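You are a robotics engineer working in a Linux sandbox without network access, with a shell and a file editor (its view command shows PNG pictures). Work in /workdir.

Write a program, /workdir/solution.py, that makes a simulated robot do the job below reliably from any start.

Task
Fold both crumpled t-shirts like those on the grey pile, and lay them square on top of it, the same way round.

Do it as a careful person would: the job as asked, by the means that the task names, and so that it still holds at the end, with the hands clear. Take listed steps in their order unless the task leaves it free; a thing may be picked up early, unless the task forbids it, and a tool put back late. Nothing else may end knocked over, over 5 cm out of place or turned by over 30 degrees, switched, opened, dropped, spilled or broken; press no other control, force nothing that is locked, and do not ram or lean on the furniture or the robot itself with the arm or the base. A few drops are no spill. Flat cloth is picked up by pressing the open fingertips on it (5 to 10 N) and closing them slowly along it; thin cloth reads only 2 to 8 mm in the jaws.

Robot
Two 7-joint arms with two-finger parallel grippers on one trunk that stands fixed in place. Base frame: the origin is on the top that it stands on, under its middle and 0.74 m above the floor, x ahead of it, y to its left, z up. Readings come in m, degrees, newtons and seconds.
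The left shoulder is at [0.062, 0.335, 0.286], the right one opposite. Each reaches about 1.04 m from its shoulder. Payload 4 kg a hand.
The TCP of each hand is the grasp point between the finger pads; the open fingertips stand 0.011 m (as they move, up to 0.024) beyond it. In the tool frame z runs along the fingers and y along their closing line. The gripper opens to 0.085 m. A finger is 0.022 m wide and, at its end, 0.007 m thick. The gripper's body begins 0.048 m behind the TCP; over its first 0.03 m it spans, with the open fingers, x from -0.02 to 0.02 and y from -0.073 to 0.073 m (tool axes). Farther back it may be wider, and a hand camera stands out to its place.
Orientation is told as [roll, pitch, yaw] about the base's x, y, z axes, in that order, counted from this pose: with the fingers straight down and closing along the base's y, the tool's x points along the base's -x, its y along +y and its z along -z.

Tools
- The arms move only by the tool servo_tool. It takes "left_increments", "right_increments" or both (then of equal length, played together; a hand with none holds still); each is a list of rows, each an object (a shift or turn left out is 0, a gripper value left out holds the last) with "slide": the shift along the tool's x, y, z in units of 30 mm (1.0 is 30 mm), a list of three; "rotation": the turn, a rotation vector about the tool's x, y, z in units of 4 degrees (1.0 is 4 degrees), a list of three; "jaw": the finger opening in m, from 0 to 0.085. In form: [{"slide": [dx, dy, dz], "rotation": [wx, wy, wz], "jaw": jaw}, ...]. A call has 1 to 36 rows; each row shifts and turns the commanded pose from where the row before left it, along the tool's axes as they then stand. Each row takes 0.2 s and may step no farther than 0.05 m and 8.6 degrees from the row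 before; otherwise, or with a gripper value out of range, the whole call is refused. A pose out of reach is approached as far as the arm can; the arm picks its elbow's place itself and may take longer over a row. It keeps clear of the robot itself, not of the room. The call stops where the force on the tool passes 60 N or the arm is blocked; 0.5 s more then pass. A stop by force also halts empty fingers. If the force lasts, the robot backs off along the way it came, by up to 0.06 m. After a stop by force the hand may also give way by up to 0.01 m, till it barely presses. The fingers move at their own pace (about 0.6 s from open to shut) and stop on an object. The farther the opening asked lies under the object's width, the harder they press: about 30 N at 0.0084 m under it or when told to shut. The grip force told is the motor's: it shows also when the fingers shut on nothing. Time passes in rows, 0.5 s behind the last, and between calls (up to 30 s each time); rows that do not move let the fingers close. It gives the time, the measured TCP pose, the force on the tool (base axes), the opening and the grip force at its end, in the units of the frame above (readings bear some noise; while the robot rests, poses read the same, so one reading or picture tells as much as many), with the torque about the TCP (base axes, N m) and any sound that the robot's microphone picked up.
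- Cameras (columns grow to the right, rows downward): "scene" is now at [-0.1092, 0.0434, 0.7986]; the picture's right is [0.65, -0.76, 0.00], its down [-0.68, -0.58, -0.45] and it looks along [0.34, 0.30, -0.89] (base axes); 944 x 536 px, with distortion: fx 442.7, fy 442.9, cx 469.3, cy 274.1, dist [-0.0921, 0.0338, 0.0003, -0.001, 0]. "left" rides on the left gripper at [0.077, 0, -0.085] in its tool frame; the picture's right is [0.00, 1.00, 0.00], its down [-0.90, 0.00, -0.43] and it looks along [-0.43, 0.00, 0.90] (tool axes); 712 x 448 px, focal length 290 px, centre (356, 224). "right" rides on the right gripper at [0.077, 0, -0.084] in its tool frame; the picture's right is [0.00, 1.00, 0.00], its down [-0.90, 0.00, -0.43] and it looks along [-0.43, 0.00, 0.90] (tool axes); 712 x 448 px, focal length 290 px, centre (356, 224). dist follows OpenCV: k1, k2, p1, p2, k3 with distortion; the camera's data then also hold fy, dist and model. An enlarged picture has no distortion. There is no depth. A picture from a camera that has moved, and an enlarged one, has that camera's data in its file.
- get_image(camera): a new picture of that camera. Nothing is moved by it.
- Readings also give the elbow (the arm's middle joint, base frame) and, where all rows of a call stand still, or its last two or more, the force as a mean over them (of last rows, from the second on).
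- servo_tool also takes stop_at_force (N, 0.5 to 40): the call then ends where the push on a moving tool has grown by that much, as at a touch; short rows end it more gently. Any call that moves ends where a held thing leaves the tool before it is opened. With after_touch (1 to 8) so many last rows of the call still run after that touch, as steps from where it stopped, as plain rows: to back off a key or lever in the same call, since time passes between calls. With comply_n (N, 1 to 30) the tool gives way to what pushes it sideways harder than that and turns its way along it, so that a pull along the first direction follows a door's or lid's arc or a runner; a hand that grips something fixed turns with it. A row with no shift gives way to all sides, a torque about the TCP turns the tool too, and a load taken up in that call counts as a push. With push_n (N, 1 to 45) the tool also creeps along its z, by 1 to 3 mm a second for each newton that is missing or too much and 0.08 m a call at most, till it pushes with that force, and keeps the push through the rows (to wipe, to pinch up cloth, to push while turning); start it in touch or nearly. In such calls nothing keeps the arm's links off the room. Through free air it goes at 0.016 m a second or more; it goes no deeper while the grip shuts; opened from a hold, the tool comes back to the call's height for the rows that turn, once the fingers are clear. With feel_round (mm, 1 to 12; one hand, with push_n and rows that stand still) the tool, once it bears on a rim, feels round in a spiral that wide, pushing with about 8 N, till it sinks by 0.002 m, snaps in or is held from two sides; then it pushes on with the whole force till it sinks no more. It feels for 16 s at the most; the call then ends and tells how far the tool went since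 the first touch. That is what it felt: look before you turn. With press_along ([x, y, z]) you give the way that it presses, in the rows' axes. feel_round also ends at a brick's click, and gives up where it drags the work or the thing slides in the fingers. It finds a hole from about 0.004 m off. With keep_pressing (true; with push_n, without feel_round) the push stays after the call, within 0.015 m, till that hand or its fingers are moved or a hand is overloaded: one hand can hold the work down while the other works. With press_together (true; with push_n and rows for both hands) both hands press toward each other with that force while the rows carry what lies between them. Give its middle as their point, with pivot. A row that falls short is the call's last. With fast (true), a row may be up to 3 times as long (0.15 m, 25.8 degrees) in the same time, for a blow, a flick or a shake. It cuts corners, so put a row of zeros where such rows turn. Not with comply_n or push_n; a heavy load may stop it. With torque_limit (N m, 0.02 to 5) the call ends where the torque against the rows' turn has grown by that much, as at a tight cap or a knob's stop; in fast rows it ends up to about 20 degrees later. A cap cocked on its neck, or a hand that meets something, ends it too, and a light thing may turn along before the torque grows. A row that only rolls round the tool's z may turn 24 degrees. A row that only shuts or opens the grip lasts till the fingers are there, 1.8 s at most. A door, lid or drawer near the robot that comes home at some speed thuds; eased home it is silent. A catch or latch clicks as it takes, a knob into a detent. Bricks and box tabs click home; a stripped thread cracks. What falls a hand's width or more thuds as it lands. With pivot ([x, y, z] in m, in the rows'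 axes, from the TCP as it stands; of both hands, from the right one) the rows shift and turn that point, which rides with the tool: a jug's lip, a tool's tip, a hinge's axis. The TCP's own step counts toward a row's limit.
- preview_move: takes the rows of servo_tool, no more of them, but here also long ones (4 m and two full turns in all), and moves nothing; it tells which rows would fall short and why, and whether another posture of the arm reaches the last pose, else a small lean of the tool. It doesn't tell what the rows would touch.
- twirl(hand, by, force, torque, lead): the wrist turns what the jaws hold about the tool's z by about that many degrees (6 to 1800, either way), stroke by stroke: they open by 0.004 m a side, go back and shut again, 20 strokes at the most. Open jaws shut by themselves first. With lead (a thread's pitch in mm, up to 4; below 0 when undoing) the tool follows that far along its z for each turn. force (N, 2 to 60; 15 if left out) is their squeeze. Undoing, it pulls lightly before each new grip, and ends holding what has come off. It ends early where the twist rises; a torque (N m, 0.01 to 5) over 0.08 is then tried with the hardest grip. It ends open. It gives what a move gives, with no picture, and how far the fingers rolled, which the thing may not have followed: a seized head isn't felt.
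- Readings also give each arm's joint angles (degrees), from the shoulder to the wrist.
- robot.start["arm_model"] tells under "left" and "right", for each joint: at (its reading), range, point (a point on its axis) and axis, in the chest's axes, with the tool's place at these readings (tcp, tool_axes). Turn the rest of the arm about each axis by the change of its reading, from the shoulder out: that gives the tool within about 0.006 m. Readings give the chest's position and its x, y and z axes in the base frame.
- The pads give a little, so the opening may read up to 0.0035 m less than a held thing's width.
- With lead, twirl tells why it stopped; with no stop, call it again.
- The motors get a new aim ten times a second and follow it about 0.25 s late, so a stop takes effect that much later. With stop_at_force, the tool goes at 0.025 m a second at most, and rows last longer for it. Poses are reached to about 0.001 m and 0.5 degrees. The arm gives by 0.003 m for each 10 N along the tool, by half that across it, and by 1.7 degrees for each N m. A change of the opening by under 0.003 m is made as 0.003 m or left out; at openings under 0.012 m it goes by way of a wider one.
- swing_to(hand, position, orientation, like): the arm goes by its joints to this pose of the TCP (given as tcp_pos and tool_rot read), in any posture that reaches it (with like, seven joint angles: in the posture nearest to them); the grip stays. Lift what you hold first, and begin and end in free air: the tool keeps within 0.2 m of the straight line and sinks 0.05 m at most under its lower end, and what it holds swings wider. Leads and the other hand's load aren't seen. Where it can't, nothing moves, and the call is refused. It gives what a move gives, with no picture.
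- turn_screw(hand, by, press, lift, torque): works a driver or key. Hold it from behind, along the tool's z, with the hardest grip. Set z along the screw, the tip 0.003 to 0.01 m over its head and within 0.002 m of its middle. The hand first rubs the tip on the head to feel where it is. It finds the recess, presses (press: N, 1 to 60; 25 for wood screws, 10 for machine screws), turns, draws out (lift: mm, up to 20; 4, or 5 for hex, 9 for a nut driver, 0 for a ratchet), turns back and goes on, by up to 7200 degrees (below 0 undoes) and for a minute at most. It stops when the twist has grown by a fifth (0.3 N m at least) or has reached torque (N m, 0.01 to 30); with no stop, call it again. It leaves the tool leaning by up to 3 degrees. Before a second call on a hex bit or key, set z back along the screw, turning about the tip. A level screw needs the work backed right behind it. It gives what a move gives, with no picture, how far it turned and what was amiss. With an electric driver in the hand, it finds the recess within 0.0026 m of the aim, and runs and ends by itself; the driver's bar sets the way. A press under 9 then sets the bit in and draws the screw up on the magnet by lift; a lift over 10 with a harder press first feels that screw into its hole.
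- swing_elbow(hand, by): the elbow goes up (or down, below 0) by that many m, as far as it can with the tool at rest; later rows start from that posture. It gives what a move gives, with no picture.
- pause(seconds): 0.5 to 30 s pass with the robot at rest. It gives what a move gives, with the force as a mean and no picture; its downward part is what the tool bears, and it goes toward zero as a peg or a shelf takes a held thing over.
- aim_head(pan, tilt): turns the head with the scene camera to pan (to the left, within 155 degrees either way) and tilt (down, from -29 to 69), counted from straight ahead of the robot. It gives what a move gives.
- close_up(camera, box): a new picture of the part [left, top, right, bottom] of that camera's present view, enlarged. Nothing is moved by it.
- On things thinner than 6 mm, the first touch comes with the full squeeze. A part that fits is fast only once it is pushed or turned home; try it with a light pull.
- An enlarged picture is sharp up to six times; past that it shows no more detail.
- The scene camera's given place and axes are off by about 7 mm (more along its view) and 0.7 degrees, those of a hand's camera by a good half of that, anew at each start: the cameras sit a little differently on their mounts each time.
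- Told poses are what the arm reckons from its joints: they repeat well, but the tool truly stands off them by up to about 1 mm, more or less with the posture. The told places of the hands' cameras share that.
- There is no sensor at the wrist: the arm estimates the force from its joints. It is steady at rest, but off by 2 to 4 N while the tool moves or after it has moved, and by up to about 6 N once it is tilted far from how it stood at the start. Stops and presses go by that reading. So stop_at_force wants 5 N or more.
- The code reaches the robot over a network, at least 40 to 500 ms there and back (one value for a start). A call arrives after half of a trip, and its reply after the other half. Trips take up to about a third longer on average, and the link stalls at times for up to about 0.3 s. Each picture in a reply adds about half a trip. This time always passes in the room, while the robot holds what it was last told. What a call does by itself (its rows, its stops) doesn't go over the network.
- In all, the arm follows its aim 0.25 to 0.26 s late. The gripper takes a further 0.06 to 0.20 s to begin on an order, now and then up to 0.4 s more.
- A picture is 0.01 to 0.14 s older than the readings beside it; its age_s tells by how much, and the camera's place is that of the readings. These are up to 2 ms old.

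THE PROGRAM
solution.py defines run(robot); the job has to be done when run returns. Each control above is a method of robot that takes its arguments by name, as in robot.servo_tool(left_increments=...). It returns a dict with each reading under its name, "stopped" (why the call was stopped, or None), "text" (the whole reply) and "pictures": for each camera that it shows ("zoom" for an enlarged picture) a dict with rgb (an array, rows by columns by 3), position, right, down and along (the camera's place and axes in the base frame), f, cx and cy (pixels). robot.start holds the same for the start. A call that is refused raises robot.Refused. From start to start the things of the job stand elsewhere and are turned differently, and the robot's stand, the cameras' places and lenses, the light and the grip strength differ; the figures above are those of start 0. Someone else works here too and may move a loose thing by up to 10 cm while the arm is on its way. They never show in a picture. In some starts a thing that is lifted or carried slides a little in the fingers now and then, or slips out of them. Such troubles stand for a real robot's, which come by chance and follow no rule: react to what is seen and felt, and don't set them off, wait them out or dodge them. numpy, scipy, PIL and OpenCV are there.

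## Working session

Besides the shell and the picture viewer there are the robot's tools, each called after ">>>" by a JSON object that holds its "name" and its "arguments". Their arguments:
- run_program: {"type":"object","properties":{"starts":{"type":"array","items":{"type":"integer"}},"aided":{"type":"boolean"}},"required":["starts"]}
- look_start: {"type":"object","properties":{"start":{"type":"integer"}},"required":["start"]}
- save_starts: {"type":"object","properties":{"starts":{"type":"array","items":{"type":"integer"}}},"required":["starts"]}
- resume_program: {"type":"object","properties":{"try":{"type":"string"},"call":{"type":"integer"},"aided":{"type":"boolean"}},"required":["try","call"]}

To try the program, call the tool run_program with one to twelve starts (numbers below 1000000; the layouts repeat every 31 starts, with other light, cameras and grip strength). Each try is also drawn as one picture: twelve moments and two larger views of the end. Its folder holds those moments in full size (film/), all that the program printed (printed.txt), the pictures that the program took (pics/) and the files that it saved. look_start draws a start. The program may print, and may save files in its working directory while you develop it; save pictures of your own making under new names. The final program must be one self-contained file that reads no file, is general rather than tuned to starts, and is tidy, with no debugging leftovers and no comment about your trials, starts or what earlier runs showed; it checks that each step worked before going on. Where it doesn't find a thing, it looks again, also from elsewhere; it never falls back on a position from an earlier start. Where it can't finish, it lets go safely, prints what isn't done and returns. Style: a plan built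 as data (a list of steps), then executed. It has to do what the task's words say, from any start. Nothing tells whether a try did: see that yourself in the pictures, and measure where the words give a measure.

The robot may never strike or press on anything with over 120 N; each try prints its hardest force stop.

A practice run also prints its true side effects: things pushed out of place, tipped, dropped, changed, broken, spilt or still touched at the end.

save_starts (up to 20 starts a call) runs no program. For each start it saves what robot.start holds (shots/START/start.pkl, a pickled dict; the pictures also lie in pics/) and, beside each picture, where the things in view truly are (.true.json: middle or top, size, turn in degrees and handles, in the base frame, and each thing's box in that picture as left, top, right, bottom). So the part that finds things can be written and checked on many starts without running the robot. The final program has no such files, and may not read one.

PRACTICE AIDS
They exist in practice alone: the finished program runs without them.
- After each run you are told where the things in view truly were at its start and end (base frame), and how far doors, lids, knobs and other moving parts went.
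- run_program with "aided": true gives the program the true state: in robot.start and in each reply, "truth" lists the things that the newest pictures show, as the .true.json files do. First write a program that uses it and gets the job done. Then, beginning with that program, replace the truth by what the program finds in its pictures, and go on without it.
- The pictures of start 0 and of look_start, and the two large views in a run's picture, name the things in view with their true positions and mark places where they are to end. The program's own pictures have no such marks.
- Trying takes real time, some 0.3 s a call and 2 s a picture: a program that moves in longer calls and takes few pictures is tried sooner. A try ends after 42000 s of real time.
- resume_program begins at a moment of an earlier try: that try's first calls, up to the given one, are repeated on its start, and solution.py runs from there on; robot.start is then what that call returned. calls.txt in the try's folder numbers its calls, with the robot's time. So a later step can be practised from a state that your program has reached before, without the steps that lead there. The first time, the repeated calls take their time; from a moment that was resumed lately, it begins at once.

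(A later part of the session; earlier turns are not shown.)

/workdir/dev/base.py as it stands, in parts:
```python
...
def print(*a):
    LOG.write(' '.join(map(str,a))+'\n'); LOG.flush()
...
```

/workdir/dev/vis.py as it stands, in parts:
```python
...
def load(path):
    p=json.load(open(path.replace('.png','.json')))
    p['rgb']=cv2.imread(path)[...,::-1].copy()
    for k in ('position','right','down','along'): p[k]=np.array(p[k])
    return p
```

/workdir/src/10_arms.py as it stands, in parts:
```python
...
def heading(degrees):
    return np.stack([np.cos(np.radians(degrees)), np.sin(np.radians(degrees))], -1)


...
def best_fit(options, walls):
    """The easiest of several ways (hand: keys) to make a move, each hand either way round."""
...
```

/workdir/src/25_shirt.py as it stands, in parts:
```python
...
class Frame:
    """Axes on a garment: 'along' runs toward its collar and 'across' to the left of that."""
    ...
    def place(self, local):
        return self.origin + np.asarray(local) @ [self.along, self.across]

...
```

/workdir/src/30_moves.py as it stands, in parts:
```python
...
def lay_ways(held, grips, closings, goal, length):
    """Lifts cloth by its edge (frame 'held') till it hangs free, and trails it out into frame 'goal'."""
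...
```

```bash
cd /workdir && for f in dev/lib.py dev/t3.py dev/t4.py dev/xlib.py dev/logwrap.py dev/mk.sh dev/last.sh dev/show.py dev/topv.py dev/e4.py dev/e5.py dev/e6.py dev/e7.py dev/e8.py dev/e9.py dev/e12.py dev/e13.py dev/e14.py dev/e15.py; do echo "### $f"; cat $f; done; ls runs
```

```text
### dev/lib.py
import glob,pickle,time,sys,json
for _f in sorted(glob.glob('/workdir/src/*.py')): exec(compile(open(_f).read(),_f,'exec'))
np.set_printoptions(precision=3,suppress=True,linewidth=200)
class FakeRobot:
    def __init__(s,r): s.start=r
def views(n):
    s=pickle.load(open(f'/workdir/shots/{n}/start.pkl','rb'))
    D=[('scene',s['pictures']['scene'],s)]+pickle.load(open(f'/workdir/runs/019_start{n}/survey.pkl','rb'))
    return [View(p,c,Arms(FakeRobot(r))) for c,p,r in D]
PILES={0:(.279,.925,90),1:(.71,.457,45),5:(.922,.669,45),6:(.179,.775,90),7:(.128,.925,90),12:(.851,.598,45),13:(.229,.875,90),18:(.329,.275,90),26:(.851,.598,45),27:(.329,.175,90),29:(.781,.528,45),30:(.279,.225,90)}
PILES.update({23:(.329,.675,90),2:(.329,.375,90)})
def table_of(n):
    x,y,a=PILES[n]; N=heading(a-90+np.arange(4)*90.); return Table(N,N@[x,y]+[.181,.2,.61,1.39])
def load_view(path):
    p=json.load(open(path.replace('.png','.json'))); p['rgb']=cv2.imread(path)[...,::-1].copy()
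    r={}
    for h,s in (('left',1),('right',-1)):
        r.update({h+'_tcp_pos':[.47,s*.4,.32],h+'_tool_rot':[0,0,0],h+'_elbow':[.16,s*.35,.69],h+'_width':.085})
    cam=path[:-4].split('_')[-1]
    return View(p,'right' if cam=='zoom' else cam,Arms(FakeRobot(r)))
RED,TEAL=np.array([.58,.15]),np.array([-.46,.02])
def draw(S,name=''):
    c=S.chart; im=np.uint8(np.clip(np.exp(c.light[...,None]+np.dstack([c.tint[...,1],0*c.light,c.tint[...,0]]))*220,0,255)); im[~c.seen]//=3
    P=lambda p:tuple(np.round(c.cells(p)).astype(int).tolist())
    cv2.polylines(im,[np.int32(c.cells(S.outline))],True,(0,255,255),1)
    h=S.hem()
    if h:
        F,(a,b)=h; cv2.polylines(im,[np.int32(c.cells(F.place(PATTERN)))],True,(255,0,0),1); cv2.line(im,P(F.place((0,a))),P(F.place((0,b))),(0,255,0),2)
    B=S.body()
    if B: cv2.line(im,P(B.origin),P(B.place((LENGTH,0))),(255,255,255),1)
    for i,t in enumerate(S.tips()[:3]): cv2.circle(im,P(t),4-i,(255,0,255),-1)
    im=im[::-1].copy(); im=np.ascontiguousarray(np.rot90(im)); cv2.putText(im,name,(3,12),0,.45,(255,0,0),1); return im
def sheet(ims,cols,W=320):
    ims=[cv2.resize(i,(W,W)) for i in ims]
    while len(ims)%cols: ims.append(ims[0]*0)
    cv2.imwrite('/workdir/dev/a.png',np.vstack([np.hstack(ims[i:i+cols]) for i in range(0,len(ims),cols)]))
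### dev/t3.py
exec(open('/workdir/dev/lib.py').read())
for c in ((.3,0),(.23,0),(.27,.12),(.31,-.17)):
  print(c)
  for th in range(45,316,15):
    t=time.time()
    F=Frame(np.array(c)-heading(th)*.21,th)
    g=F.place([(.008,-.142),(.008,.142)])
    a=best_fit(lay_ways(F,g,[th]*2,F,LENGTH),[])
    tk=[best_fit(tuck_ways(F.place([(.03,s*FOLD_AT_HEM),(.365,s*FOLD_AT_SHOULDER)]),s*F.across,.14,0),[]) for s in(-1,1)]
    G={(.27,.12):Frame(np.array([.63,.25]),135),(.31,-.17):Frame(np.array([.42,.175]),180)}.get(c,Frame(np.array([c[0]+.11,.37]),180))
    st=best_fit(stack_ways(F.place([(.195,-.062),(.195,.062)]),F,G,.2,.042),[])
    print('  ',th,' | '.join('%5.1f %.2f'%(min(f.cost,99),f.worst) for f in [a,*tk,st]),'%.1fs'%(time.time()-t))
### dev/t4.py
exec(open('/workdir/dev/lib.py').read())
ims=[]
for f in sorted(glob.glob('runs/007*/pics/028_right.png'))+['runs/010_start54/pics/052_zoom.png','runs/020_start54/pics/107_zoom.png','runs/017_start54/pics/093_zoom.png']:
    c=load_view(f).chart((.3,0),.36,.002,.006); S=Sighting(c,c.patches(c.cloth(RED))[0],None); t=time.time(); h=S.hem(); print(f,S.whole,h,S.body(),'%.2f'%(time.time()-t)); ims.append(draw(S,f[5:16]))
for n in PILES:
    if n in(23,2): continue
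    V=views(n); T=json.load(open(glob.glob(f'shots/{n}/pics/*scene*.true.json')[0]))['things']
    D=pickle.load(open(f'/workdir/runs/019_start{n}/survey.pkl','rb')); o=str(n)
    for k,tint,nm in ((4,RED,'red'),(5,TEAL,'teal')):
        t=[t for t in D[k-1][2]['truth'] if nm in t['name']][0]
        c=V[k].chart(t['centre'][:2],.36,.002,.004); S=Sighting(c,c.patches(c.cloth(tint))[0],None)
        tip=S.outline[norm(S.outline-S.middle).argmax()]; e=tip-t['own_corners'][3][:2]
        o+=f" {nm} {int(S.whole)} {np.round(1000*V[k].axes[:2,:2]@e)} {np.round([1000*norm(p-S.middle) for p in S.tips()[:3]])} {S.hem() is not None}"
        if n in (1,27) and len(ims)<10: ims.append(draw(S,str(n)))
    c=V[6].chart(PILES[n][:2],.36,.002,.038); S=Sighting(c,c.patches(c.cloth(None))[0],None); F,lo,hi=S.packet()
    print(o,'pile',int(S.whole),np.round(1000*F.local(np.array(PILES[n][:2]))),round(wrap(F.collar-PILES[n][2]-91),1),lo,hi)
sheet(ims,5)
### dev/xlib.py

class X:
    def __init__(s, robot):
        if 'left_tcp_pos' not in robot.start: robot.start.update(robot.pause(seconds=0.5))
        s.a = Arms(robot); s.walls = []
    def park(s, h):
        az = 10 if h == 'left' else -10
        s.a.swing(h, at(SHOULDER[h][:2] + 0.42 * heading(az), 0.3), tool_axes(az - 90, np.zeros(2)))
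    def look(s, h, xy, name='red', height=0.45, zoom=True):
        s.park(other(h))
        out = unit(np.array(xy) - SHOULDER[h][:2]); R = tool_axes(bearing(out) - 90, -out * 12)
        s.a.set_jaws([h], 0.085); s.a.swing(h, at(xy - 0.03 * out, height) - R @ [0.077, 0, -0.108], R)
        o = s.a.call('close_up', camera=h, box=[100, 0, 612, 322]) if zoom else s.a.call('get_image', camera=h)
        o = s.a.call('get_image', camera='scene')
        return next((t for t in o.get('truth', []) if name in t['name']), None)
    def start(s, tracks, w, hands=HANDS):
        cost, worst, P = assign_hands(tracks, s.walls, hands)
        log('plan', round(cost, 1), round(worst, 2), {h: [(round(k.closing), *np.round(k.lean).astype(int).tolist()) for k in P[h]] for h in P})
        for h in HANDS: s.park(h)
        s.a.set_jaws(list(P), w)
        for h in P: s.a.swing(h, P[h][0].tip + 0.1 * UP, P[h][0].axes)
        s.a.can_follow(P)
        return P
    def grab(s, P, w, seq=(.75, .5, .3, 0, 0, 0), end=0.001, inward=(0, 0)):
        inward = at(inward, 0)
        s.a.follow({h: [P[h][0].moved(0.03 * UP - inward * w / 2)] for h in P})
        rows = [(.015, w), (.006, w), (0, w), (.0002, w)] + [(.0004 + .0002 * i, max(end, w * f)) for i, f in enumerate(seq)]
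        s.a.play({h: [(P[h][0].tip - inward * j / 2 + UP * (dz + 0.011 * abs(P[h][0].axes[2, 0])), P[h][0].axes, j) for dz, j in rows] for h in P})
    def arc(s, p, q, c, h=None, z1=0.012):
        p, q = np.array(p), np.array(q); L = norm(q - p); h = 0.33 * L if h is None else h
        return [Key(at(p + (q - p) * t, z), c, lv, 0.12) for t, z, lv in ((0, 0.001, 1), (0.15, 0.65 * h, 0), (0.5, h, 0), (0.85, 0.65 * h + z1 / 2, 0), (1, z1, 0.3))]
    def drop(s, P, away, w=0.025):
        s.a.play({h: [(P[h][-1].tip + at(np.array(away) * a, dz), P[h][-1].axes, w) for dz, a in ((.0003, 0), (.0006, 0), (.002, 0.5), (.015, 1), (.05, 1), (.09, 1))] for h in P})
    def do(s, tracks, w=0.035, away=(0, 0), hands=HANDS, **k):
        P = s.start(tracks, w, hands); s.grab(P, w, **k); s.a.follow({h: P[h][1:4] for h in P}); s.a.call('get_image', camera='scene'); s.a.follow({h: P[h][4:] for h in P}); s.drop(P, away)
def K(x, y, z, c, level=0, speed=0.2, **k): return Key(np.array([x, y, z], float), c, level, speed, **k)

def assign_hands(tracks, walls, hands=HANDS):
    """The best way to share one or two tracks of keys among the hands, each either way round."""
    options = []
    for order in itertools.permutations(hands, len(tracks)):
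        for flips in itertools.product((0, 180), repeat=len(tracks)):
            paths = {h: [replace(key, closing=key.closing + flip) for key in track]
                     for h, track, flip in zip(order, tracks, flips)}
            options.append(fit_leans(paths, walls))
    return min(options, key=lambda option: option[0] + 100 * excess(option[1] - 1))


### dev/logwrap.py


# ---- development logging
import time as _time, builtins as _b, pickle as _pickle, traceback as _tb
_LOG = open('log.txt', 'w')
np.set_printoptions(precision=3, suppress=True, linewidth=200)
def log(*a):
    _LOG.write(' '.join(map(str, a)) + '\n'); _LOG.flush()
_call0 = Arms.call
_N = [0]
_T0 = _time.time()
def _call(self, control, **k):
    t = _time.time()
    try:
        o = _call0(self, control, **k)
    except self.robot.Refused as e:
        log('   REFUSED', control, e, {a: np.round(b, 2) for a, b in k.items() if a in ('position', 'like')}); raise
    _N[0] += 1
    hs = [h for h in HANDS if h + '_increments' in k or k.get('hand') == h] if control != 'preview_move' else []
    log(f"[{_N[0]}] {control[:7]} r{_time.time()-t:.0f}/{_time.time()-_T0:.0f} t{o.get('clock')} {o.get('stopped') or ''}",
        *[f"{h[0]}{len(k.get(h+'_increments', []))}: {self.measured(h)[0]} F{np.round(o[h+'_contact_force']).astype(int)} w{o[h+'_width']} q{np.round(o[h+'_joint angles']).astype(int)}" for h in hs])
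    for a, b in o.items():
        if 'reach,' in a or 'fall short' in a or 'sound' in a: log('    !!', a, b)
    if control in ('get_image', 'close_up'):
        for t_ in o.get('truth', []):
            if 'own_corners' in t_: log('      T', t_['name'][:4], t_['own_corners'], t_['neck'], t_['lies_open'], t_['top_z'])
    return o
Arms.call = _call
### dev/mk.sh
#!/bin/bash
# experiment build
cd /workdir; cat src/10_arms.py dev/logwrap.py dev/xlib.py dev/keytab.py dev/$1.py > solution.py; date
### dev/last.sh
#!/bin/bash
# last.sh cols width pattern n
cd /workdir; date; d=$(ls -d runs/* | tail -1); echo $d; tail -1 $d/calls.txt; grep -vE 'T teal|swing_t r[0-9]/|close_u|get_ima|preview|servo_t r[0-3]/' $d/log.txt | uniq | sed -E 's/ q\[[^]]*\]//g' | cut -c1-200; cat $d/printed.txt | tail -8
python3 dev/show.py $1 $2 $(ls $d/pics/*png | grep -E "$3" | tail -$4)
### dev/show.py
import sys,glob,cv2,numpy as np
# usage: show.py cols width glob...
cols,W=int(sys.argv[1]),int(sys.argv[2]); H=int(W*0.6)
fs=[f for g in sys.argv[3:] for f in sorted(glob.glob(g)) if '/000_' not in f]
ims=[]
for f in fs:
    im=cv2.imread(f); s=min(W/im.shape[1],H/im.shape[0]); im=cv2.resize(im,None,fx=s,fy=s,interpolation=cv2.INTER_AREA)[:H,:W]
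    im=np.clip(im*min(2,215/np.percentile(im,90)),0,255).astype(np.uint8)
    o=np.zeros((H,W,3),np.uint8); o[:im.shape[0],:im.shape[1]]=im
    cv2.putText(o,f.split('/')[1].split('start')[-1]+' '+f.split('/')[-1][:-4],(3,14),0,0.45,(255,0,0),1); ims.append(o)
while len(ims)%cols: ims.append(ims[0]*0)
cv2.imwrite('dev/a.png',np.vstack([np.hstack(ims[i:i+cols]) for i in range(0,len(ims),cols)]))
### dev/topv.py
import sys,cv2,numpy as np
sys.path.insert(0,'dev'); from vis import *
# topv.py x0 x1 y0 y1 z res cols files...
x0,x1,y0,y1,z,res=map(float,sys.argv[1:7]); cols=int(sys.argv[7]); ims=[]
for f in sys.argv[8:]:
    im=top(load(f),x0,x1,y0,y1,res,z); im=np.clip(im*min(2,215/np.percentile(im,90)),0,255).astype(np.uint8)
    for x in np.arange(np.ceil(x0*20)/20,x1,0.05):
        for y in np.arange(np.ceil(y0*20)/20,y1,0.05):
            cv2.circle(im,(int((y1-y)/res),int((x1-x)/res)),1,(255,255,0),-1)
        cv2.putText(im,'%.2f'%x,(0,int((x1-x)/res)+4),0,0.35,(255,0,0),1)
    for y in np.arange(np.ceil(y0*20)/20,y1,0.05): cv2.putText(im,'%.2f'%y,(int((y1-y)/res)-12,im.shape[0]-3),0,0.35,(255,0,0),1)
    cv2.putText(im,f.split('/')[1]+' '+f.split('/')[-1][:-4],(40,12),0,0.4,(255,0,0),1); ims.append(im)
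while len(ims)%cols: ims.append(ims[0]*0)
cv2.imwrite('dev/a.png',np.vstack([np.hstack(ims[i:i+cols]) for i in range(0,len(ims),cols)]))
### dev/e4.py
def run(robot):
    print(robot.start.keys())
    b=Bot(robot)
    b.swing('right',[0.49,-0.16,0.12],tool(180))
    b.swing('left',[0.49,0.11,0.12],tool(180))
    b.grab(dict(left=(0.497,0.112),right=(0.497,-0.163)))
    b.path(dict(left=[([0.42,0.135,0.25],None,None),([0.4,0.11,0.45],None,None)],right=[([0.42,-0.14,0.25],None,None),([0.4,-0.165,0.45],None,None)]))
    b.truth()
    P=dict(left=[],right=[])
    for a in (0.25,0.5,0.75,1):
        c=np.array([0.4,-0.03])*(1-a)+a*np.array([0.30,-0.25]); an=np.radians(90-90*a); u=0.1375*np.array([np.cos(an),np.sin(an)])
        P['left'].append(([*(c+u),0.43],tool(180-90*a,(-15*a,35*a)),None)); P['right'].append(([*(c-u),0.43],tool(180-90*a,(0,0)),None))
    b.path(P)
    b.truth()
    b.path(dict(left=[([0.4375,0.05,0.12],tool(90,(0,20)),None),([0.4375,0.17,0.03],tool(90,(0,20)),None),([0.4375,0.2,0.008],None,None,2)],
               right=[([0.1625,0.05,0.12],tool(90,(0,20)),None),([0.1625,0.17,0.03],tool(90,(0,20)),None),([0.1625,0.2,0.008],None,None,2)]))
    b.drop(['left','right'],away=(0,0.015))
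    b.move(left=([0.45,0.4,0.3],rot(0,0,0)),right=([0.34,-0.0,0.3],rot(0,25,0)),jaw=0.085)
    b.truth(cam='right')
    b.call('close_up',camera='right',box=[118,50,594,398])
    b.truth()
### dev/e5.py
def run(robot):
    b=Bot(robot); k=[23,54,85].index(start_no(robot)); rng=np.random.default_rng(k); data=[]
    def rec(tag):
        data.append((tag,{a:v for a,v in b.o.items() if a not in('pictures','truth')}))
    oc=b.call
    def call(n,**kw):
        b.o=oc(n,**kw); rec((n,kw)); return b.o
    b.call=call
    b.call('aim_head',pan=0,tilt=60)
    if k==0:
        b.swing('right',[0.45,-0.5,0.3],rot())
        def look(p,t):
            z=np.array(t,float)-p; z/=np.linalg.norm(z); y=np.cross(z,[0,0,1]); y/=np.linalg.norm(y); R=np.c_[np.cross(y,z),y,z]@Rot.from_euler('y',25.5,degrees=True).as_matrix()
            b.swing('left',p,R); b.call('get_image',camera='left')
        for p,t in(([0.15,0.45,0.55],[-0.1,0,0.45]),([0.4,0.2,0.5],[-0.1,0,0.45]),([0.2,0.3,0.75],[-0.1,0,0.75]),([0.25,0.15,0.15],[0,0,0.15])):
            try: look(np.array(p),t)
            except robot.Refused as e: print('refused',e)
    t0=time.time()
    while time.time()-t0<420:
        try:
            for h,sg in(('left',1),('right',-1)):
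                if np.linalg.norm(b.pose(h)[0]-[0.45,sg*.35,0.3])>.01: b.swing(h,[0.45,sg*.35,0.3],rot())
        except robot.Refused as e: print('refused',e)
        H=['left','right'] if k==2 else [['left','right'][rng.integers(2)]]
        for seg in range(3):
            c=np.array([rng.uniform(0.2,0.5),rng.uniform(-.2,.2),rng.uniform(.14,.4)])
            T={}
            for h in H:
                sg=1 if h=='left' else -1
                p=np.array([rng.uniform(0.0,0.3),sg*rng.uniform(-.3,.3),rng.choice([0.14,0.14,rng.uniform(.14,.5)])]) if k<2 else c+np.r_[rng.uniform(-.15,.15,2),0]
                T[h]=(p,tool(90+rng.uniform(-90,90),rng.uniform(-25,25,2)))
            S={h:b.pose(h) for h in H}
            pv=robot.preview_move(**{h+'_increments':b.rows(h,[T[h]]) for h in H}); data.append((('preview',T),dict(pv))); b.cmd.update(S)
            bad=False
            for a in(.25,.5,.75,1):
                o=b.move(**{h:(S[h][0]+(T[h][0]-S[h][0])*a,S[h][1]@Rot.from_rotvec(a*Rot.from_matrix(S[h][1].T@T[h][1]).as_rotvec()).as_matrix()) for h in H})
                if o['stopped'] or 'out of reach' in o['text']: bad=True;break
            if bad:
                b.move(**S); break
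    pickle.dump(data,open('kin.pkl','wb'))
### dev/e6.py
def run(robot):
    x=X(robot)
    tr=[[K(0.497,y,0.001,0,1),K(0.44,y+.025,0.25,0),K(0.51,y+.025,0.43,0),K(0.22,y+.025,0.13,0),K(0.12,y+.025,0.03,0,speed=.12),K(0.10,y+.025,0.01,0,.5,speed=.08)] for y in(0.112,-0.163)]
    x.do(tr,away=(-0.015,0))
    x.look('right',(0.32,0))
### dev/e7.py
def run(robot):
    x=X(robot)
    o=np.array([0.095,0.002]); u=unit(np.array([0.467,-0.017])-o); v=left_of(u)
    for sg,sl in((-1,(0.275,0.19)),(1,(0.255,0.19))):
        tr=[x.arc(o+u*a+sg*v*b,o+u*a+sg*v*(0.192-b),bearing(v)) for a,b in((0.025,0.138),sl)]
        x.do(tr,w=0.03,away=-sg*v*0.01,inward=-sg*v)
        x.look('right',(0.3,0))
### dev/e8.py
def run(robot):
    A='truth' in robot.start
    x=X(robot); log(_time.ctime())
    o=np.array([0.095,0.002]); u=unit(np.array([0.467,-0.017])-o); v=left_of(u); c=bearing(u)
    if A:
        tr=[x.arc(o+u*0.022+v*b,o+u*0.335+v*b,c,z1=0.03) for b in(-0.065,0.065)]
        x.do(tr,w=0.04,away=u*0.01,inward=u)
        x.look('right',(0.35,0))
        p=o+u*0.335
        tr=[[K(*p,0.003,c,1),K(p[0]-.04,p[1],0.12,c,speed=.12),K(p[0]-.14,p[1],0.24,c,speed=.12),K(0.36,0.1,0.36,c),K(0.45,0.33,0.36,c),K(0.43,0.675,0.36,c),K(0.44,0.675,0.24,c,speed=.1),K(0.33,0.675,0.16,c,speed=.1),K(0.26,0.675,0.055,c,1,speed=.1)]]
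        x.do(tr,w=0.07,hands=['left'])
    else:
        tr=[]
        for b in(-0.07,0.07):
            p=o+u*0.355+v*b; y=p[1]
            tr.append([K(*p,0.001,c,1),K(0.42,y,0.15,c),K(0.3,y,0.33,c),K(0.26,y,0.4,c),K(0.26,y,0.35,c,speed=.05),K(0.45,y,0.19,c,speed=.12),K(0.33,y,0.15,c,speed=.12),K(0.25,y,0.025,c,1,speed=.12)])
        x.do(tr,w=0.04,away=-u*0.01,inward=-u)
        x.look('right',(0.35,0))
        p=np.array([0.27,-0.015])
        tr=[[K(*p,0.003,c,1),K(p[0]+.04,p[1],0.12,c,speed=.12),K(p[0]+.14,p[1],0.24,c,speed=.12),K(0.42,0.1,0.36,c),K(0.45,0.33,0.36,c),K(0.43,0.675,0.36,c),K(0.44,0.675,0.24,c,speed=.1),K(0.33,0.675,0.16,c,speed=.1),K(0.26,0.675,0.055,c,1,speed=.1)]]
        x.do(tr,w=0.07,hands=['left'])
    x.look('left',(0.33,0.675),height=0.35); log(_time.ctime())
### dev/e9.py
def run(robot):
    x=X(robot)
    o=np.array([0.095,0.002]); u=unit(np.array([0.467,-0.017])-o); v=left_of(u); c=bearing(u)
    tr=[]
    for b in(-0.072,0.072):
        p=o+u*0.345+v*b; y=p[1]
        tr.append([K(*p,-0.002,c,1),K(0.42,y,0.15,c),K(0.3,y,0.33,c),K(0.27,y,0.39,c),K(0.27,y,0.345,c,speed=.05),K(0.45,y,0.18,c,speed=.12),K(0.33,y,0.14,c,speed=.12),K(0.25,y,0.025,c,1,speed=.12)])
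    x.do(tr,w=0.04,away=-u*0.01,inward=-u,end=0)
    x.look('right',(0.35,0))
### dev/e12.py
def run(robot):
    x=X(robot)
    o=np.array([0.085,0.001]); u=unit(np.array([0.46,-0.015])-o); v=left_of(u)
    for sg in (-1,1):
        out=sg*v
        tr=[[Key(at(o+u*a+out*(0.097-d),z),bearing(v),lv,sp,lean=out*ln,firm=fm) for d,z,lv,sp,ln,fm in
             ((0,0,1,.1,0,0),(.05,.10,0,.15,0,0),(.14,.155,0,.15,0,0),(.13,.11,0,.12,0,0),(.075,.045,0,.12,0,0),(.03,.025,0,.1,10*(sg>0),0),(.008,.013,0.3*(sg<0),.06,35*(sg>0),.1*(sg>0)))] for a in (0.045,0.325)]
        x.do(tr,w=0.03,away=out*0.012,end=0)
        x.look('right',(0.3,0))
### dev/e13.py
def run(robot):
    x=X(robot); a=x.a
    o=np.array([0.085,0.001]); u=unit(np.array([0.46,-0.015])-o); v=left_of(u)
    tr=[[Key(at(o+u*(0.165+d)+v*b,z),bearing(u),lv,sp) for d,z,lv,sp in
             ((0,-0.001,1,.1),(0,.12,0,.15),(.1,.28,0,.15),(.2,.28,0,.1),(.2,.22,0,.08),(.16,.165,0,.12),(.04,.045,0,.12),(-.02,.02,0.3,.06))] for b in (-0.075,0.075)]
    P=x.start(tr,0.04); x.grab(P,0.04,end=0)
    a.follow({h:P[h][1:4] for h in P}); a.call('close_up',camera='scene',box=[300,50,700,280])
    a.follow({h:P[h][4:] for h in P}); x.drop(P,-u*0.012)
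    x.look('right',(0.3,0))
### dev/e14.py
def run(robot):
    x=X(robot); a=x.a; n=start_no(robot); D=[]
    def snap(cam):
        o=a.call('get_image',camera=cam); p=o['pictures'][cam]
        D.append((cam,p,{k:v for k,v in a.readings.items() if k not in('pictures','text','arm_model')})); return o
    things={}
    def note(o):
        for t in o.get('truth',[]): things[t['name']]=t
    note(robot.start)
    for pan in (120,0,-120):
        a.call('aim_head',pan=pan,tilt=69); note(snap('scene'))
    a.call('aim_head',pan=0,tilt=60)
    log(things.keys())
    e=heading(45 if n in(1,3,4,5,9,11,12,16,26,29) else 90)
    teal=np.array(things['teal t-shirt']['centre'][:2]); red=np.array(things['red t-shirt']['centre'][:2])
    for xy in (red,teal,teal+0.25*e):
        h='left' if xy[1]>-0.05 else 'right'
        d=norm(xy-SHOULDER[h][:2]); out=unit(xy-SHOULDER[h][:2]); eye=at(SHOULDER[h][:2]+out*np.clip(d,0.4,0.8),0.45)
        for lean in (-20,-30,-10,0):
            R=tool_axes(bearing(out)-90,out*lean)
            tip=eye-R@[0.077,0,-0.108]
            if strain(h,tip,R,[])[0].max()<1: break
        x.park(other(h)); a.swing(h,tip,R); note(snap(h))
    if n==5:
        p=np.array([0.907,0.647]); ln=-unit(p-SHOULDER['left'][:2])*40
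        P=x.start([[K(*p,0.06,-69,1,lean=ln,firm=1),K(*(p-0.45*e),0.06,-69,1,lean=ln,firm=1)]],0.06,['left']); k=P['left'][0]
        a.follow({'left':[k]})
        try: a.follow({'left':[k.moved(-0.03*UP,speed=.012)]},stop_at_force=5)
        except Setback as ex: log(ex)
        k=replace(k,tip=a.tip('left'))
        a.follow({'left':[k.moved(at(-0.4*e,0),speed=.1)]}); a.follow({'left':[k.moved(at(-0.4*e,0.1))]})
        x.look('left',p-0.4*e); snap('left')
    _pickle.dump(D,open('survey.pkl','wb'))
### dev/e15.py
def run(robot):
    x=X(robot); a=x.a
    P=x.start([[K(0.135,y,0.0055,90,1),K(0.05,y,0.0055,90,1,speed=.08)] for y in(-0.125,0.125)],0.04)
    a.follow({h:P[h]+[P[h][-1].moved(0.1*UP,speed=.2)] for h in P})
    x.look('right',(0.3,0))
    o=np.array([0.085,0.001]); u=unit(np.array([0.46,-0.015])-o); v=left_of(u)
    for sg,H in ((-1,.155),(1,.13)):
        out=sg*v
        tr=[[Key(at(o+u*al+out*(b-d),z),bearing(v),lv,sp) for d,z,lv,sp in
             ((0,0,1,.1),(.35*H,.7*H,0,.15),(H,H+.01,0,.15),(.5*H,.35*H,0,.12),(.025,.025,0,.1),(0,.012,0.3,.06))] for al,b in ((0.015,0.068),(0.33,0.078))]
        x.do(tr,w=0.03,away=out*0.012,end=0.001)
        x.look('right',(0.3,0))
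    tr=[[Key(at(o+u*(0.16+d)+v*b,z),bearing(u),lv,sp) for d,z,lv,sp in
             ((0,-0.001,1,.1),(0,.12,0,.15),(.1,.28,0,.15),(.2,.28,0,.1),(.2,.22,0,.08),(.16,.165,0,.12),(.04,.045,0,.12),(-.02,.02,0.3,.06))] for b in (-0.062,0.062)]
    P=x.start(tr,0.045); x.grab(P,0.045,end=0.001)
    a.follow({h:P[h][1:4] for h in P}); a.call('close_up',camera='scene',box=[300,50,700,280])
    a.follow({h:P[h][4:] for h in P}); x.drop(P,-u*0.012)
    x.look('right',(0.3,0))
002_start1
004_start23
006_start116
006_start147
006_start178
006_start23
006_start54
006_start85
007_start116
007_start23
007_start54
007_start85
008_start54
009_start23
009_start54
009_start85
010_start54
011_start54
012_start54
013_start54
014_start54
015_start54
016_start23
016_start54
017_start54
018_start54
019_start0
019_start1
019_start12
019_start13
019_start18
019_start26
019_start27
019_start29
019_start30
019_start5
019_start6
019_start7
020_start54
```

```bash
cd /workdir && cat runs/020_start54/log.txt | cut -c1-220 | tail -30; cat runs/020_start54/printed.txt | tail; ls runs/020_start54/pics; python3 dev/show.py 3 500 runs/020_start54/pics/*zoom.png runs/018_start54/pics/*zoom.png runs/017_start54/pics/*zoom.png; cat dev/e3.py dev/e2.py
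```

```text
[45] close_u r1/519 tNone 
      T red  [[0.061, 0.018, 0.002], [0.098, -0.037, 0.013], [0.266, -0.026, 0.002], [0.18, 0.116, 0.002]] [0.376, -0.033, 0.002] 0.36 0.063
      T teal [[0.366, 0.37, 0.001], [0.335, 0.429, 0.001], [0.315, 0.467, 0.005], [0.411, 0.301, 0.001]] [0.354, 0.493, 0.001] 0.24 0.073
[46] get_ima r2/521 tNone 
      T red  [[0.061, 0.018, 0.002], [0.098, -0.037, 0.013], [0.266, -0.026, 0.002], [0.18, 0.116, 0.002]] [0.376, -0.033, 0.002] 0.36 0.063
      T teal [[0.366, 0.37, 0.001], [0.335, 0.429, 0.001], [0.315, 0.467, 0.005], [0.411, 0.301, 0.001]] [0.354, 0.493, 0.001] 0.24 0.073
plan 1.7 0.26 {'right': [(178, 0, -8), (178, 5, -10), (178, 9, -10), (178, 5, -11), (178, 4, -11), (178, 4, -11), (178, 2, -10), (178, 2, -8)], 'left': [(-2, 1, 10), (-2, 5, 12), (-2, 8, 12), (-2, 5, 12), (-2, 4, 12), (-
[47] swing_t r5/526 t228.1  l0: [0.474 0.403 0.299] F[ 2 -3 -1] w0.0248 q[-10  15   1  86   0  79   1]
[48] swing_t r15/542 t231.8  r0: [ 0.473 -0.403  0.3  ] F[0 1 0] w0.0848 q[-10  15   1  85   0  79   0]
[49] servo_t r7/548 t233.0  l1: [0.473 0.403 0.299] F[ 1 -1  0] w0.0447 q[-9 15  1 86  0 79  0] r1: [ 0.473 -0.403  0.3  ] F[0 1 0] w0.0447 q[-10  15   1  85   0  79   0]
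[50] swing_t r35/583 t240.4  r0: [ 0.242 -0.069  0.098] F[0 2 0] w0.0447 q[  52   15    3  132  -13   27 -130]
[51] swing_t r33/616 t247.3  l0: [0.248 0.056 0.099] F[1 0 0] w0.0447 q[  49   16    1  131  -17   27 -121]
[52] preview r1/617 tNone 
[53] servo_t r11/627 t249.7  l4: [0.248 0.056 0.03 ] F[1 0 0] w0.0447 q[  44   28   -6  135  -24   11 -113] r4: [ 0.242 -0.068  0.028] F[1 0 0] w0.0447 q[  46   27   -4  136  -20   10 -123]
[54] servo_t r162/789 t262.9  l10: [0.249 0.055 0.004] F[ 1 -1  5] w0.0045 q[  41   33   -9  136  -25    5 -112] r10: [ 0.243 -0.067  0.006] F[ 0  2 12] w0.0067 q[  43   32   -8  138  -21    4 -121]
[55] servo_t r41/830 t267.1  l18: [0.448 0.048 0.28 ] F[0 0 0] w0.004 q[  29   22    3   80  -15   77 -110] r18: [ 0.442 -0.077  0.279] F[0 2 0] w0.0055 q[  26   21    2   82  -13   78 -114]
[56] close_u r2/833 tNone 
      T red  [[0.351, -0.018, 0.002], [0.471, -0.119, 0.053], [0.451, 0.027, 0.187], [0.426, 0.105, 0.221]] [0.484, -0.03, 0.165] 0.13 0.3
      T teal [[0.366, 0.37, 0.001], [0.335, 0.429, 0.001], [0.315, 0.467, 0.005], [0.411, 0.301, 0.001]] [0.354, 0.493, 0.001] 0.24 0.073
[57] servo_t r49/882 t272.2  l21: [0.228 0.057 0.021] F[ 1 -2  1] w0.004 q[  40   30  -11  137  -32    7 -106] r21: [ 0.223 -0.068  0.02 ] F[0 1 1] w0.0055 q[  47   29   -5  138  -26    9 -118]
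[58] servo_t r17/899 t274.6  l6: [0.217 0.058 0.111] F[ 2 -2 -1] w0.0253 q[  54   12    5  133  -21   29 -119] r6: [ 0.211 -0.067  0.109] F[0 1 0] w0.0245 q[  57   12    5  133  -15   30 -132]
[59] swing_t r5/904 t281.5  l0: [0.474 0.403 0.3  ] F[ 1 -2 -1] w0.0253 q[-8 15  3 86 -1 79  1]
[60] servo_t r1/905 t283.1  r1: [ 0.211 -0.067  0.109] F[0 1 0] w0.0853 q[  57   12    5  133  -15   30 -132]
[61] swing_t r5/910 t290.6  r0: [ 0.251 -0.067  0.328] F[0 1 1] w0.0853 q[ 49  -7  -4 106   0  69   1]
[62] close_u r1/910 tNone 
      T red  [[0.305, -0.018, 0.002], [0.387, -0.138, 0.018], [0.309, 0.03, 0.022], [0.267, 0.124, 0.006]] [0.338, -0.03, 0.046] 0.24 0.066
      T teal [[0.366, 0.37, 0.001], [0.335, 0.429, 0.001], [0.315, 0.467, 0.005], [0.411, 0.301, 0.001]] [0.354, 0.493, 0.001] 0.24 0.073
[63] get_ima r1/911 tNone 
      T red  [[0.305, -0.018, 0.002], [0.387, -0.138, 0.018], [0.309, 0.03, 0.022], [0.267, 0.124, 0.006]] [0.338, -0.03, 0.046] 0.24 0.066
      T teal [[0.366, 0.37, 0.001], [0.335, 0.429, 0.001], [0.315, 0.467, 0.005], [0.411, 0.301, 0.001]] [0.354, 0.493, 0.001] 0.24 0.073
067_zoom.json
067_zoom.png
068_scene.json
068_scene.png
080_scene.json
080_scene.png
087_zoom.json
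087_zoom.png
088_scene.json
088_scene.png
100_scene.json
100_scene.png
107_zoom.json
107_zoom.png
108_scene.json
108_scene.png
120_zoom.json
120_zoom.png
127_zoom.json
127_zoom.png
128_scene.json
128_scene.png
def run(robot):
    b=Bot(robot); k=[23,54,85,116].index(start_no(robot)); print('variant',k,time.ctime())
    L=np.array([0.205,-0.155])
    b.swing('right',[0.45,-0.4,0.2],rot(0,0,-60))
    b.swing('left',[*L,0.15],Rot.from_euler('x',-10,degrees=True).as_matrix()@rot(0,0,60))
    b.pinch(dict(left=L),k)
    b.move(left=([0.3,-0.15,0.3],None))
    b.move(left=([0.35,-0.15,0.5],None))
    b.move(left=([0.35,-0.15,0.42],None))
    b.move(left=([0.35,0.15,0.1],None))
    t=b.truth()
    q=np.array(t['own_corners'][2]); c=np.array(t['centre']); d=(c-q)[:2]; q[:2]+=0.015*d/np.linalg.norm(d)
    b.move(right=([q[0],q[1],0.12],rot(0,0,-90)))
    b.truth(cam='right')
    b.pinch(dict(right=q),k)
    b.move(left=([0.45,0.15,0.4],None),right=([0.45,-0.17,0.4],None))
    b.move(left=([0.56,0.15,0.4],None),right=([0.56,-0.21,0.4],None))
    b.truth()
    b.move(left=([0.56,0.15,0.1],None),right=([0.56,-0.22,0.1],None))
    b.move(left=([0.18,0.15,0.04],None),right=([0.18,-0.22,0.04],None))
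    b.jaw(['left','right'],0.03)
    b.move(left=([0.2,0.15,0.15],None),right=([0.2,-0.22,0.15],None))
    b.move(left=([0.45,0.4,0.3],None),right=([0.36,-0.035,0.35],rot(0,25,0)),jaw=0.085)
    b.truth(cam='right')
    b.truth()
    b.move(right=([0.3,-0.1,0.15],rot(0,60,-20)))
    b.truth(cam='right')
    print(time.ctime())
def run(robot):
    b=Bot(robot); k=[23,54,85,116,147,178].index(start_no(robot)); print('variant',k,time.ctime())
    L=np.array([0.205,-0.155]); Rr=np.array([0.335,-0.305])
    if k in(1,4): Rr=np.array([0.285,-0.315])
    w=0.04 if k<3 else 0.03
    yl,yr=(60,30) if k<3 else (-30,-60)
    hands=['left','right'] if k not in (2,5) else ['left']
    b.swing('right',[*Rr,0.15] if len(hands)>1 else [0.45,-0.4,0.3],rot(0,0,yr))
    b.swing('left',[*L,0.15],Rot.from_euler('x',-20,degrees=True).as_matrix()@rot(0,0,yl))
    P=dict(left=L,right=Rr)
    b.move(jaw=w,**{h:([*P[h],0.04],None) for h in hands})
    b.move(step=0.005,**{h:([*P[h],0.024],None) for h in hands})
    b.call('servo_tool',**{h+'_increments':[dict(jaw=x) for x in(w*.75,w*.5,0.0)] for h in hands})
    b.truth()
    b.move(**{h:([*P[h],0.2],None) for h in hands})
    b.truth()
    if len(hands)>1:
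        b.move(left=([0.4,0.15,0.4],None),right=([0.4,-0.15,0.4],None))
        b.call('aim_head',pan=0,tilt=45)
        b.truth()
        b.move(left=([0.4,0.2,0.5],None),right=([0.4,-0.2,0.5],None))
        b.truth()
    else:
        b.move(left=([0.4,0.0,0.65],None))
        b.call('aim_head',pan=0,tilt=40)
        b.truth()
    print(time.ctime())
```

View /workdir/dev/a.png

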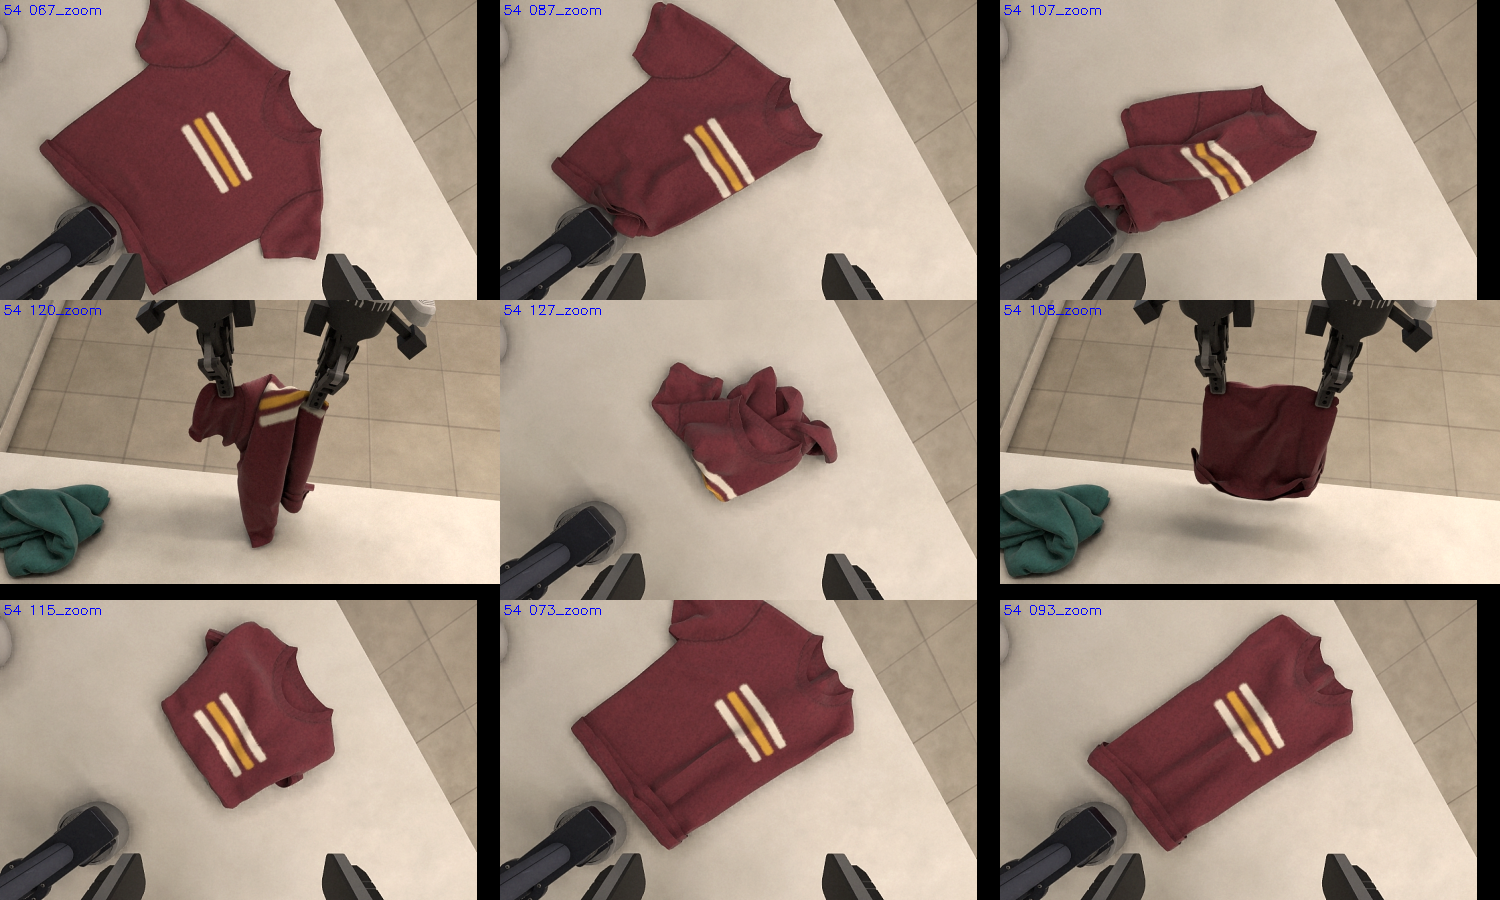

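```bash
cd /workdir && cat > dev/t3.py <<'E'
exec(open('/workdir/dev/lib.py').read())
for c in ((.32,0),(.28,0),(.22,0),(.27,.1)):
  print(c)
  for th in (0,45,75,90,105,135,180,225,255,270,285,315):
    F=Frame(np.array(c)-heading(th)*.21,th)
    g=F.place([(.008,-.142),(.008,.142)])
    o=[]
    for w in lay_ways(F,g,[th]*2,F,LENGTH):
        f=best_fit([{h:k[3:] for h,k in w.items()}],[]); o.append('%s %5.1f %.2f'%(list(w)[0][0],min(f.cost,99),f.worst))
    print('  ',th,' | '.join(o))
E
python3 dev/t3.py; python3 - <<'E'
import json,glob,pickle
for n in range(31):
    T={}
    for f in glob.glob(f'/workdir/shots/{n}/pics/*.true.json'):
        for t in json.load(open(f))['things']: T[t['name']]=t
    for f in glob.glob(f'/workdir/runs/019_start{n}/survey.pkl'):
        for c,p,r in pickle.load(open(f,'rb')):
            for t in r.get('truth',[]): T.setdefault(t['name'],t)
    print(n,{k[:4]:([round(x,2) for x in (v.get('centre') or v.get('top') or v.get('middle'))[:2]],[round(x,2) for x in v['own_corners'][3][:2]] if 'own_corners' in v else '') for k,v in T.items()})
E
```

```text
(0.32, 0)
   0 r   1.8 0.53
   45 r   3.9 0.43
   75 r   3.3 0.79 | l   1.9 0.41
   90 r   4.2 0.96 | l   0.9 0.17
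   105 r   3.5 0.82 | l   0.4 0.08
   135 l   1.5 0.56
   180 l   7.4 0.93
   225 l   1.5 0.56
   255 r   3.5 0.81 | l   0.4 0.09
   270 r   4.1 0.95 | l   0.9 0.17
   285 r   3.3 0.77 | l   1.9 0.42
   315 r   3.9 0.43
(0.28, 0)
   0 r   4.3 0.60
   45 r  35.3 1.19
   75 r  10.1 1.05 | l   2.3 0.46
   90 r  20.4 1.15 | l   1.4 0.24
   105 r   3.9 0.91 | l   0.8 0.24
   135 l   2.6 0.73
   180 l   6.7 0.89
   225 l   2.6 0.73
   255 r   4.0 0.92 | l   0.8 0.24
   270 r  21.0 1.16 | l   1.4 0.26
   285 r  10.0 1.05 | l   2.3 0.45
   315 r  34.7 1.18
(0.22, 0)
   0 r  38.6 1.22
   45 r  99.0 2.97
   75 r  54.7 1.43 | l  47.8 1.39
   90 r  39.1 1.32 | l   2.8 0.38
   105 r   4.0 0.93 | l   2.1 0.46
   135 l  22.9 1.17
   180 l   7.3 0.87
   225 l  22.9 1.17
   255 r   4.0 0.92 | l   2.1 0.46
   270 r  39.3 1.33 | l   2.8 0.42
   285 r  53.6 1.42 | l  47.6 1.38
   315 r  99.0 2.98
(0.27, 0.1)
   0 r   8.6 0.82
   45 r  67.7 1.53
   75 r  65.2 1.53 | l   5.2 0.59
   90 r  99.0 1.89 | l   2.8 0.51
   105 r  94.2 1.83 | l   2.2 0.44
   135 l   4.6 1.01
   180 l  93.5 1.83
   225 l   2.6 0.53
   255 r   1.2 0.40 | l   1.4 0.21
   270 r   6.8 0.73 | l   4.8 0.74
   285 r   8.1 0.78 | l   9.0 0.69
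   315 r   1.3 0.28
0 {'red ': ([0.3, -0.03], [0.24, 0.05]), 'teal': ([0.3, 0.62], [0.32, 0.52]), 'fold': ([0.28, 0.93], '')}
1 {'red ': ([0.11, -0.14], [0.15, -0.06]), 'teal': ([0.5, 0.22], [0.49, 0.12]), 'fold': ([0.71, 0.46], '')}
2 {'red ': ([0.3, -0.48], [0.25, -0.39]), 'teal': ([0.33, 0.18], [0.32, 0.08])}
3 {'red ': ([0.26, 0.07], [0.29, 0.16]), 'teal': ([0.72, 0.42], [0.67, 0.33])}
4 {'red ': ([0.24, 0.07], [0.27, 0.16]), 'teal': ([0.7, 0.49], [0.66, 0.4])}
5 {'red ': ([0.27, 0.08], [0.29, 0.18]), 'teal': ([0.7, 0.43], [0.64, 0.35]), 'fold': ([0.92, 0.67], '')}
6 {'red ': ([0.18, -0.07], [0.09, -0.01]), 'teal': ([0.21, 0.45], [0.22, 0.35]), 'fold': ([0.18, 0.78], '')}
7 {'red ': ([0.17, -0.0], [0.09, 0.06]), 'teal': ([0.09, 0.63], [0.16, 0.56]), 'fold': ([0.13, 0.93], '')}
8 {'red ': ([0.3, -0.03], [0.22, 0.02]), 'teal': ([0.32, 0.56], [0.36, 0.47])}
9 {'red ': ([0.23, -0.05], [0.26, 0.05]), 'teal': ([0.6, 0.39], [0.58, 0.29])}
10 {'red ': ([0.21, -0.05], [0.17, 0.04]), 'teal': ([0.24, 0.51], [0.28, 0.42])}
11 {'red ': ([0.29, -0.03], [0.32, 0.07]), 'teal': ([0.74, 0.45], [0.72, 0.35])}
12 {'red ': ([0.22, -0.01], [0.26, 0.08]), 'teal': ([0.61, 0.41], [0.57, 0.33]), 'fold': ([0.85, 0.6], '')}
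13 {'red ': ([0.26, -0.07], [0.18, -0.0]), 'teal': ([0.18, 0.59], [0.2, 0.49]), 'fold': ([0.23, 0.88], '')}
14 {'red ': ([0.29, 0.1], [0.25, 0.19]), 'teal': ([0.38, 0.69], [0.4, 0.6])}
15 {'red ': ([0.27, -0.03], [0.18, 0.02]), 'teal': ([0.31, 0.59], [0.35, 0.5])}
16 {'red ': ([0.24, 0.04], [0.29, 0.13]), 'teal': ([0.77, 0.43], [0.75, 0.34])}
17 {'red ': ([0.29, -0.34], [0.21, -0.28]), 'teal': ([0.37, 0.26], [0.39, 0.16])}
18 {'red ': ([0.31, -0.68], [0.22, -0.64]), 'teal': ([0.34, -0.01], [0.35, -0.11]), 'fold': ([0.33, 0.28], '')}
19 {'red ': ([0.25, -0.26], [0.21, -0.17]), 'teal': ([0.41, 0.42], [0.44, 0.32])}
20 {'red ': ([0.31, -0.25], [0.22, -0.21]), 'teal': ([0.37, 0.38], [0.4, 0.28])}
21 {'red ': ([0.24, -0.26], [0.17, -0.19]), 'teal': ([0.33, 0.31], [0.34, 0.21])}
22 {'red ': ([0.18, -0.07], [0.13, 0.02]), 'teal': ([0.25, 0.55], [0.29, 0.46])}
23 {'red ': ([0.29, -0.22], [0.22, -0.15]), 'teal': ([0.35, 0.38], [0.41, 0.3])}
24 {'red ': ([0.31, -0.33], [0.24, -0.26]), 'teal': ([0.34, 0.3], [0.4, 0.22])}
25 {'red ': ([0.32, -0.28], [0.24, -0.21]), 'teal': ([0.35, 0.36], [0.4, 0.27])}
26 {'red ': ([0.17, -0.01], [0.14, 0.08]), 'teal': ([0.64, 0.38], [0.59, 0.29]), 'fold': ([0.85, 0.6], '')}
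27 {'red ': ([0.3, -0.74], [0.25, -0.65]), 'teal': ([0.35, -0.12], [0.39, -0.21]), 'fold': ([0.33, 0.18], '')}
28 {'red ': ([0.27, -0.69], [0.2, -0.63]), 'teal': ([0.36, -0.11], [0.39, -0.21]), 'fold': ([0.33, 0.18], '')}
29 {'red ': ([0.1, -0.13], [0.12, -0.04]), 'teal': ([0.59, 0.27], [0.53, 0.19]), 'fold': ([0.78, 0.53], '')}
30 {'red ': ([0.22, -0.68], [0.13, -0.63]), 'teal': ([0.28, -0.06], [0.3, -0.15]), 'fold': ([0.28, 0.23], '')}
```

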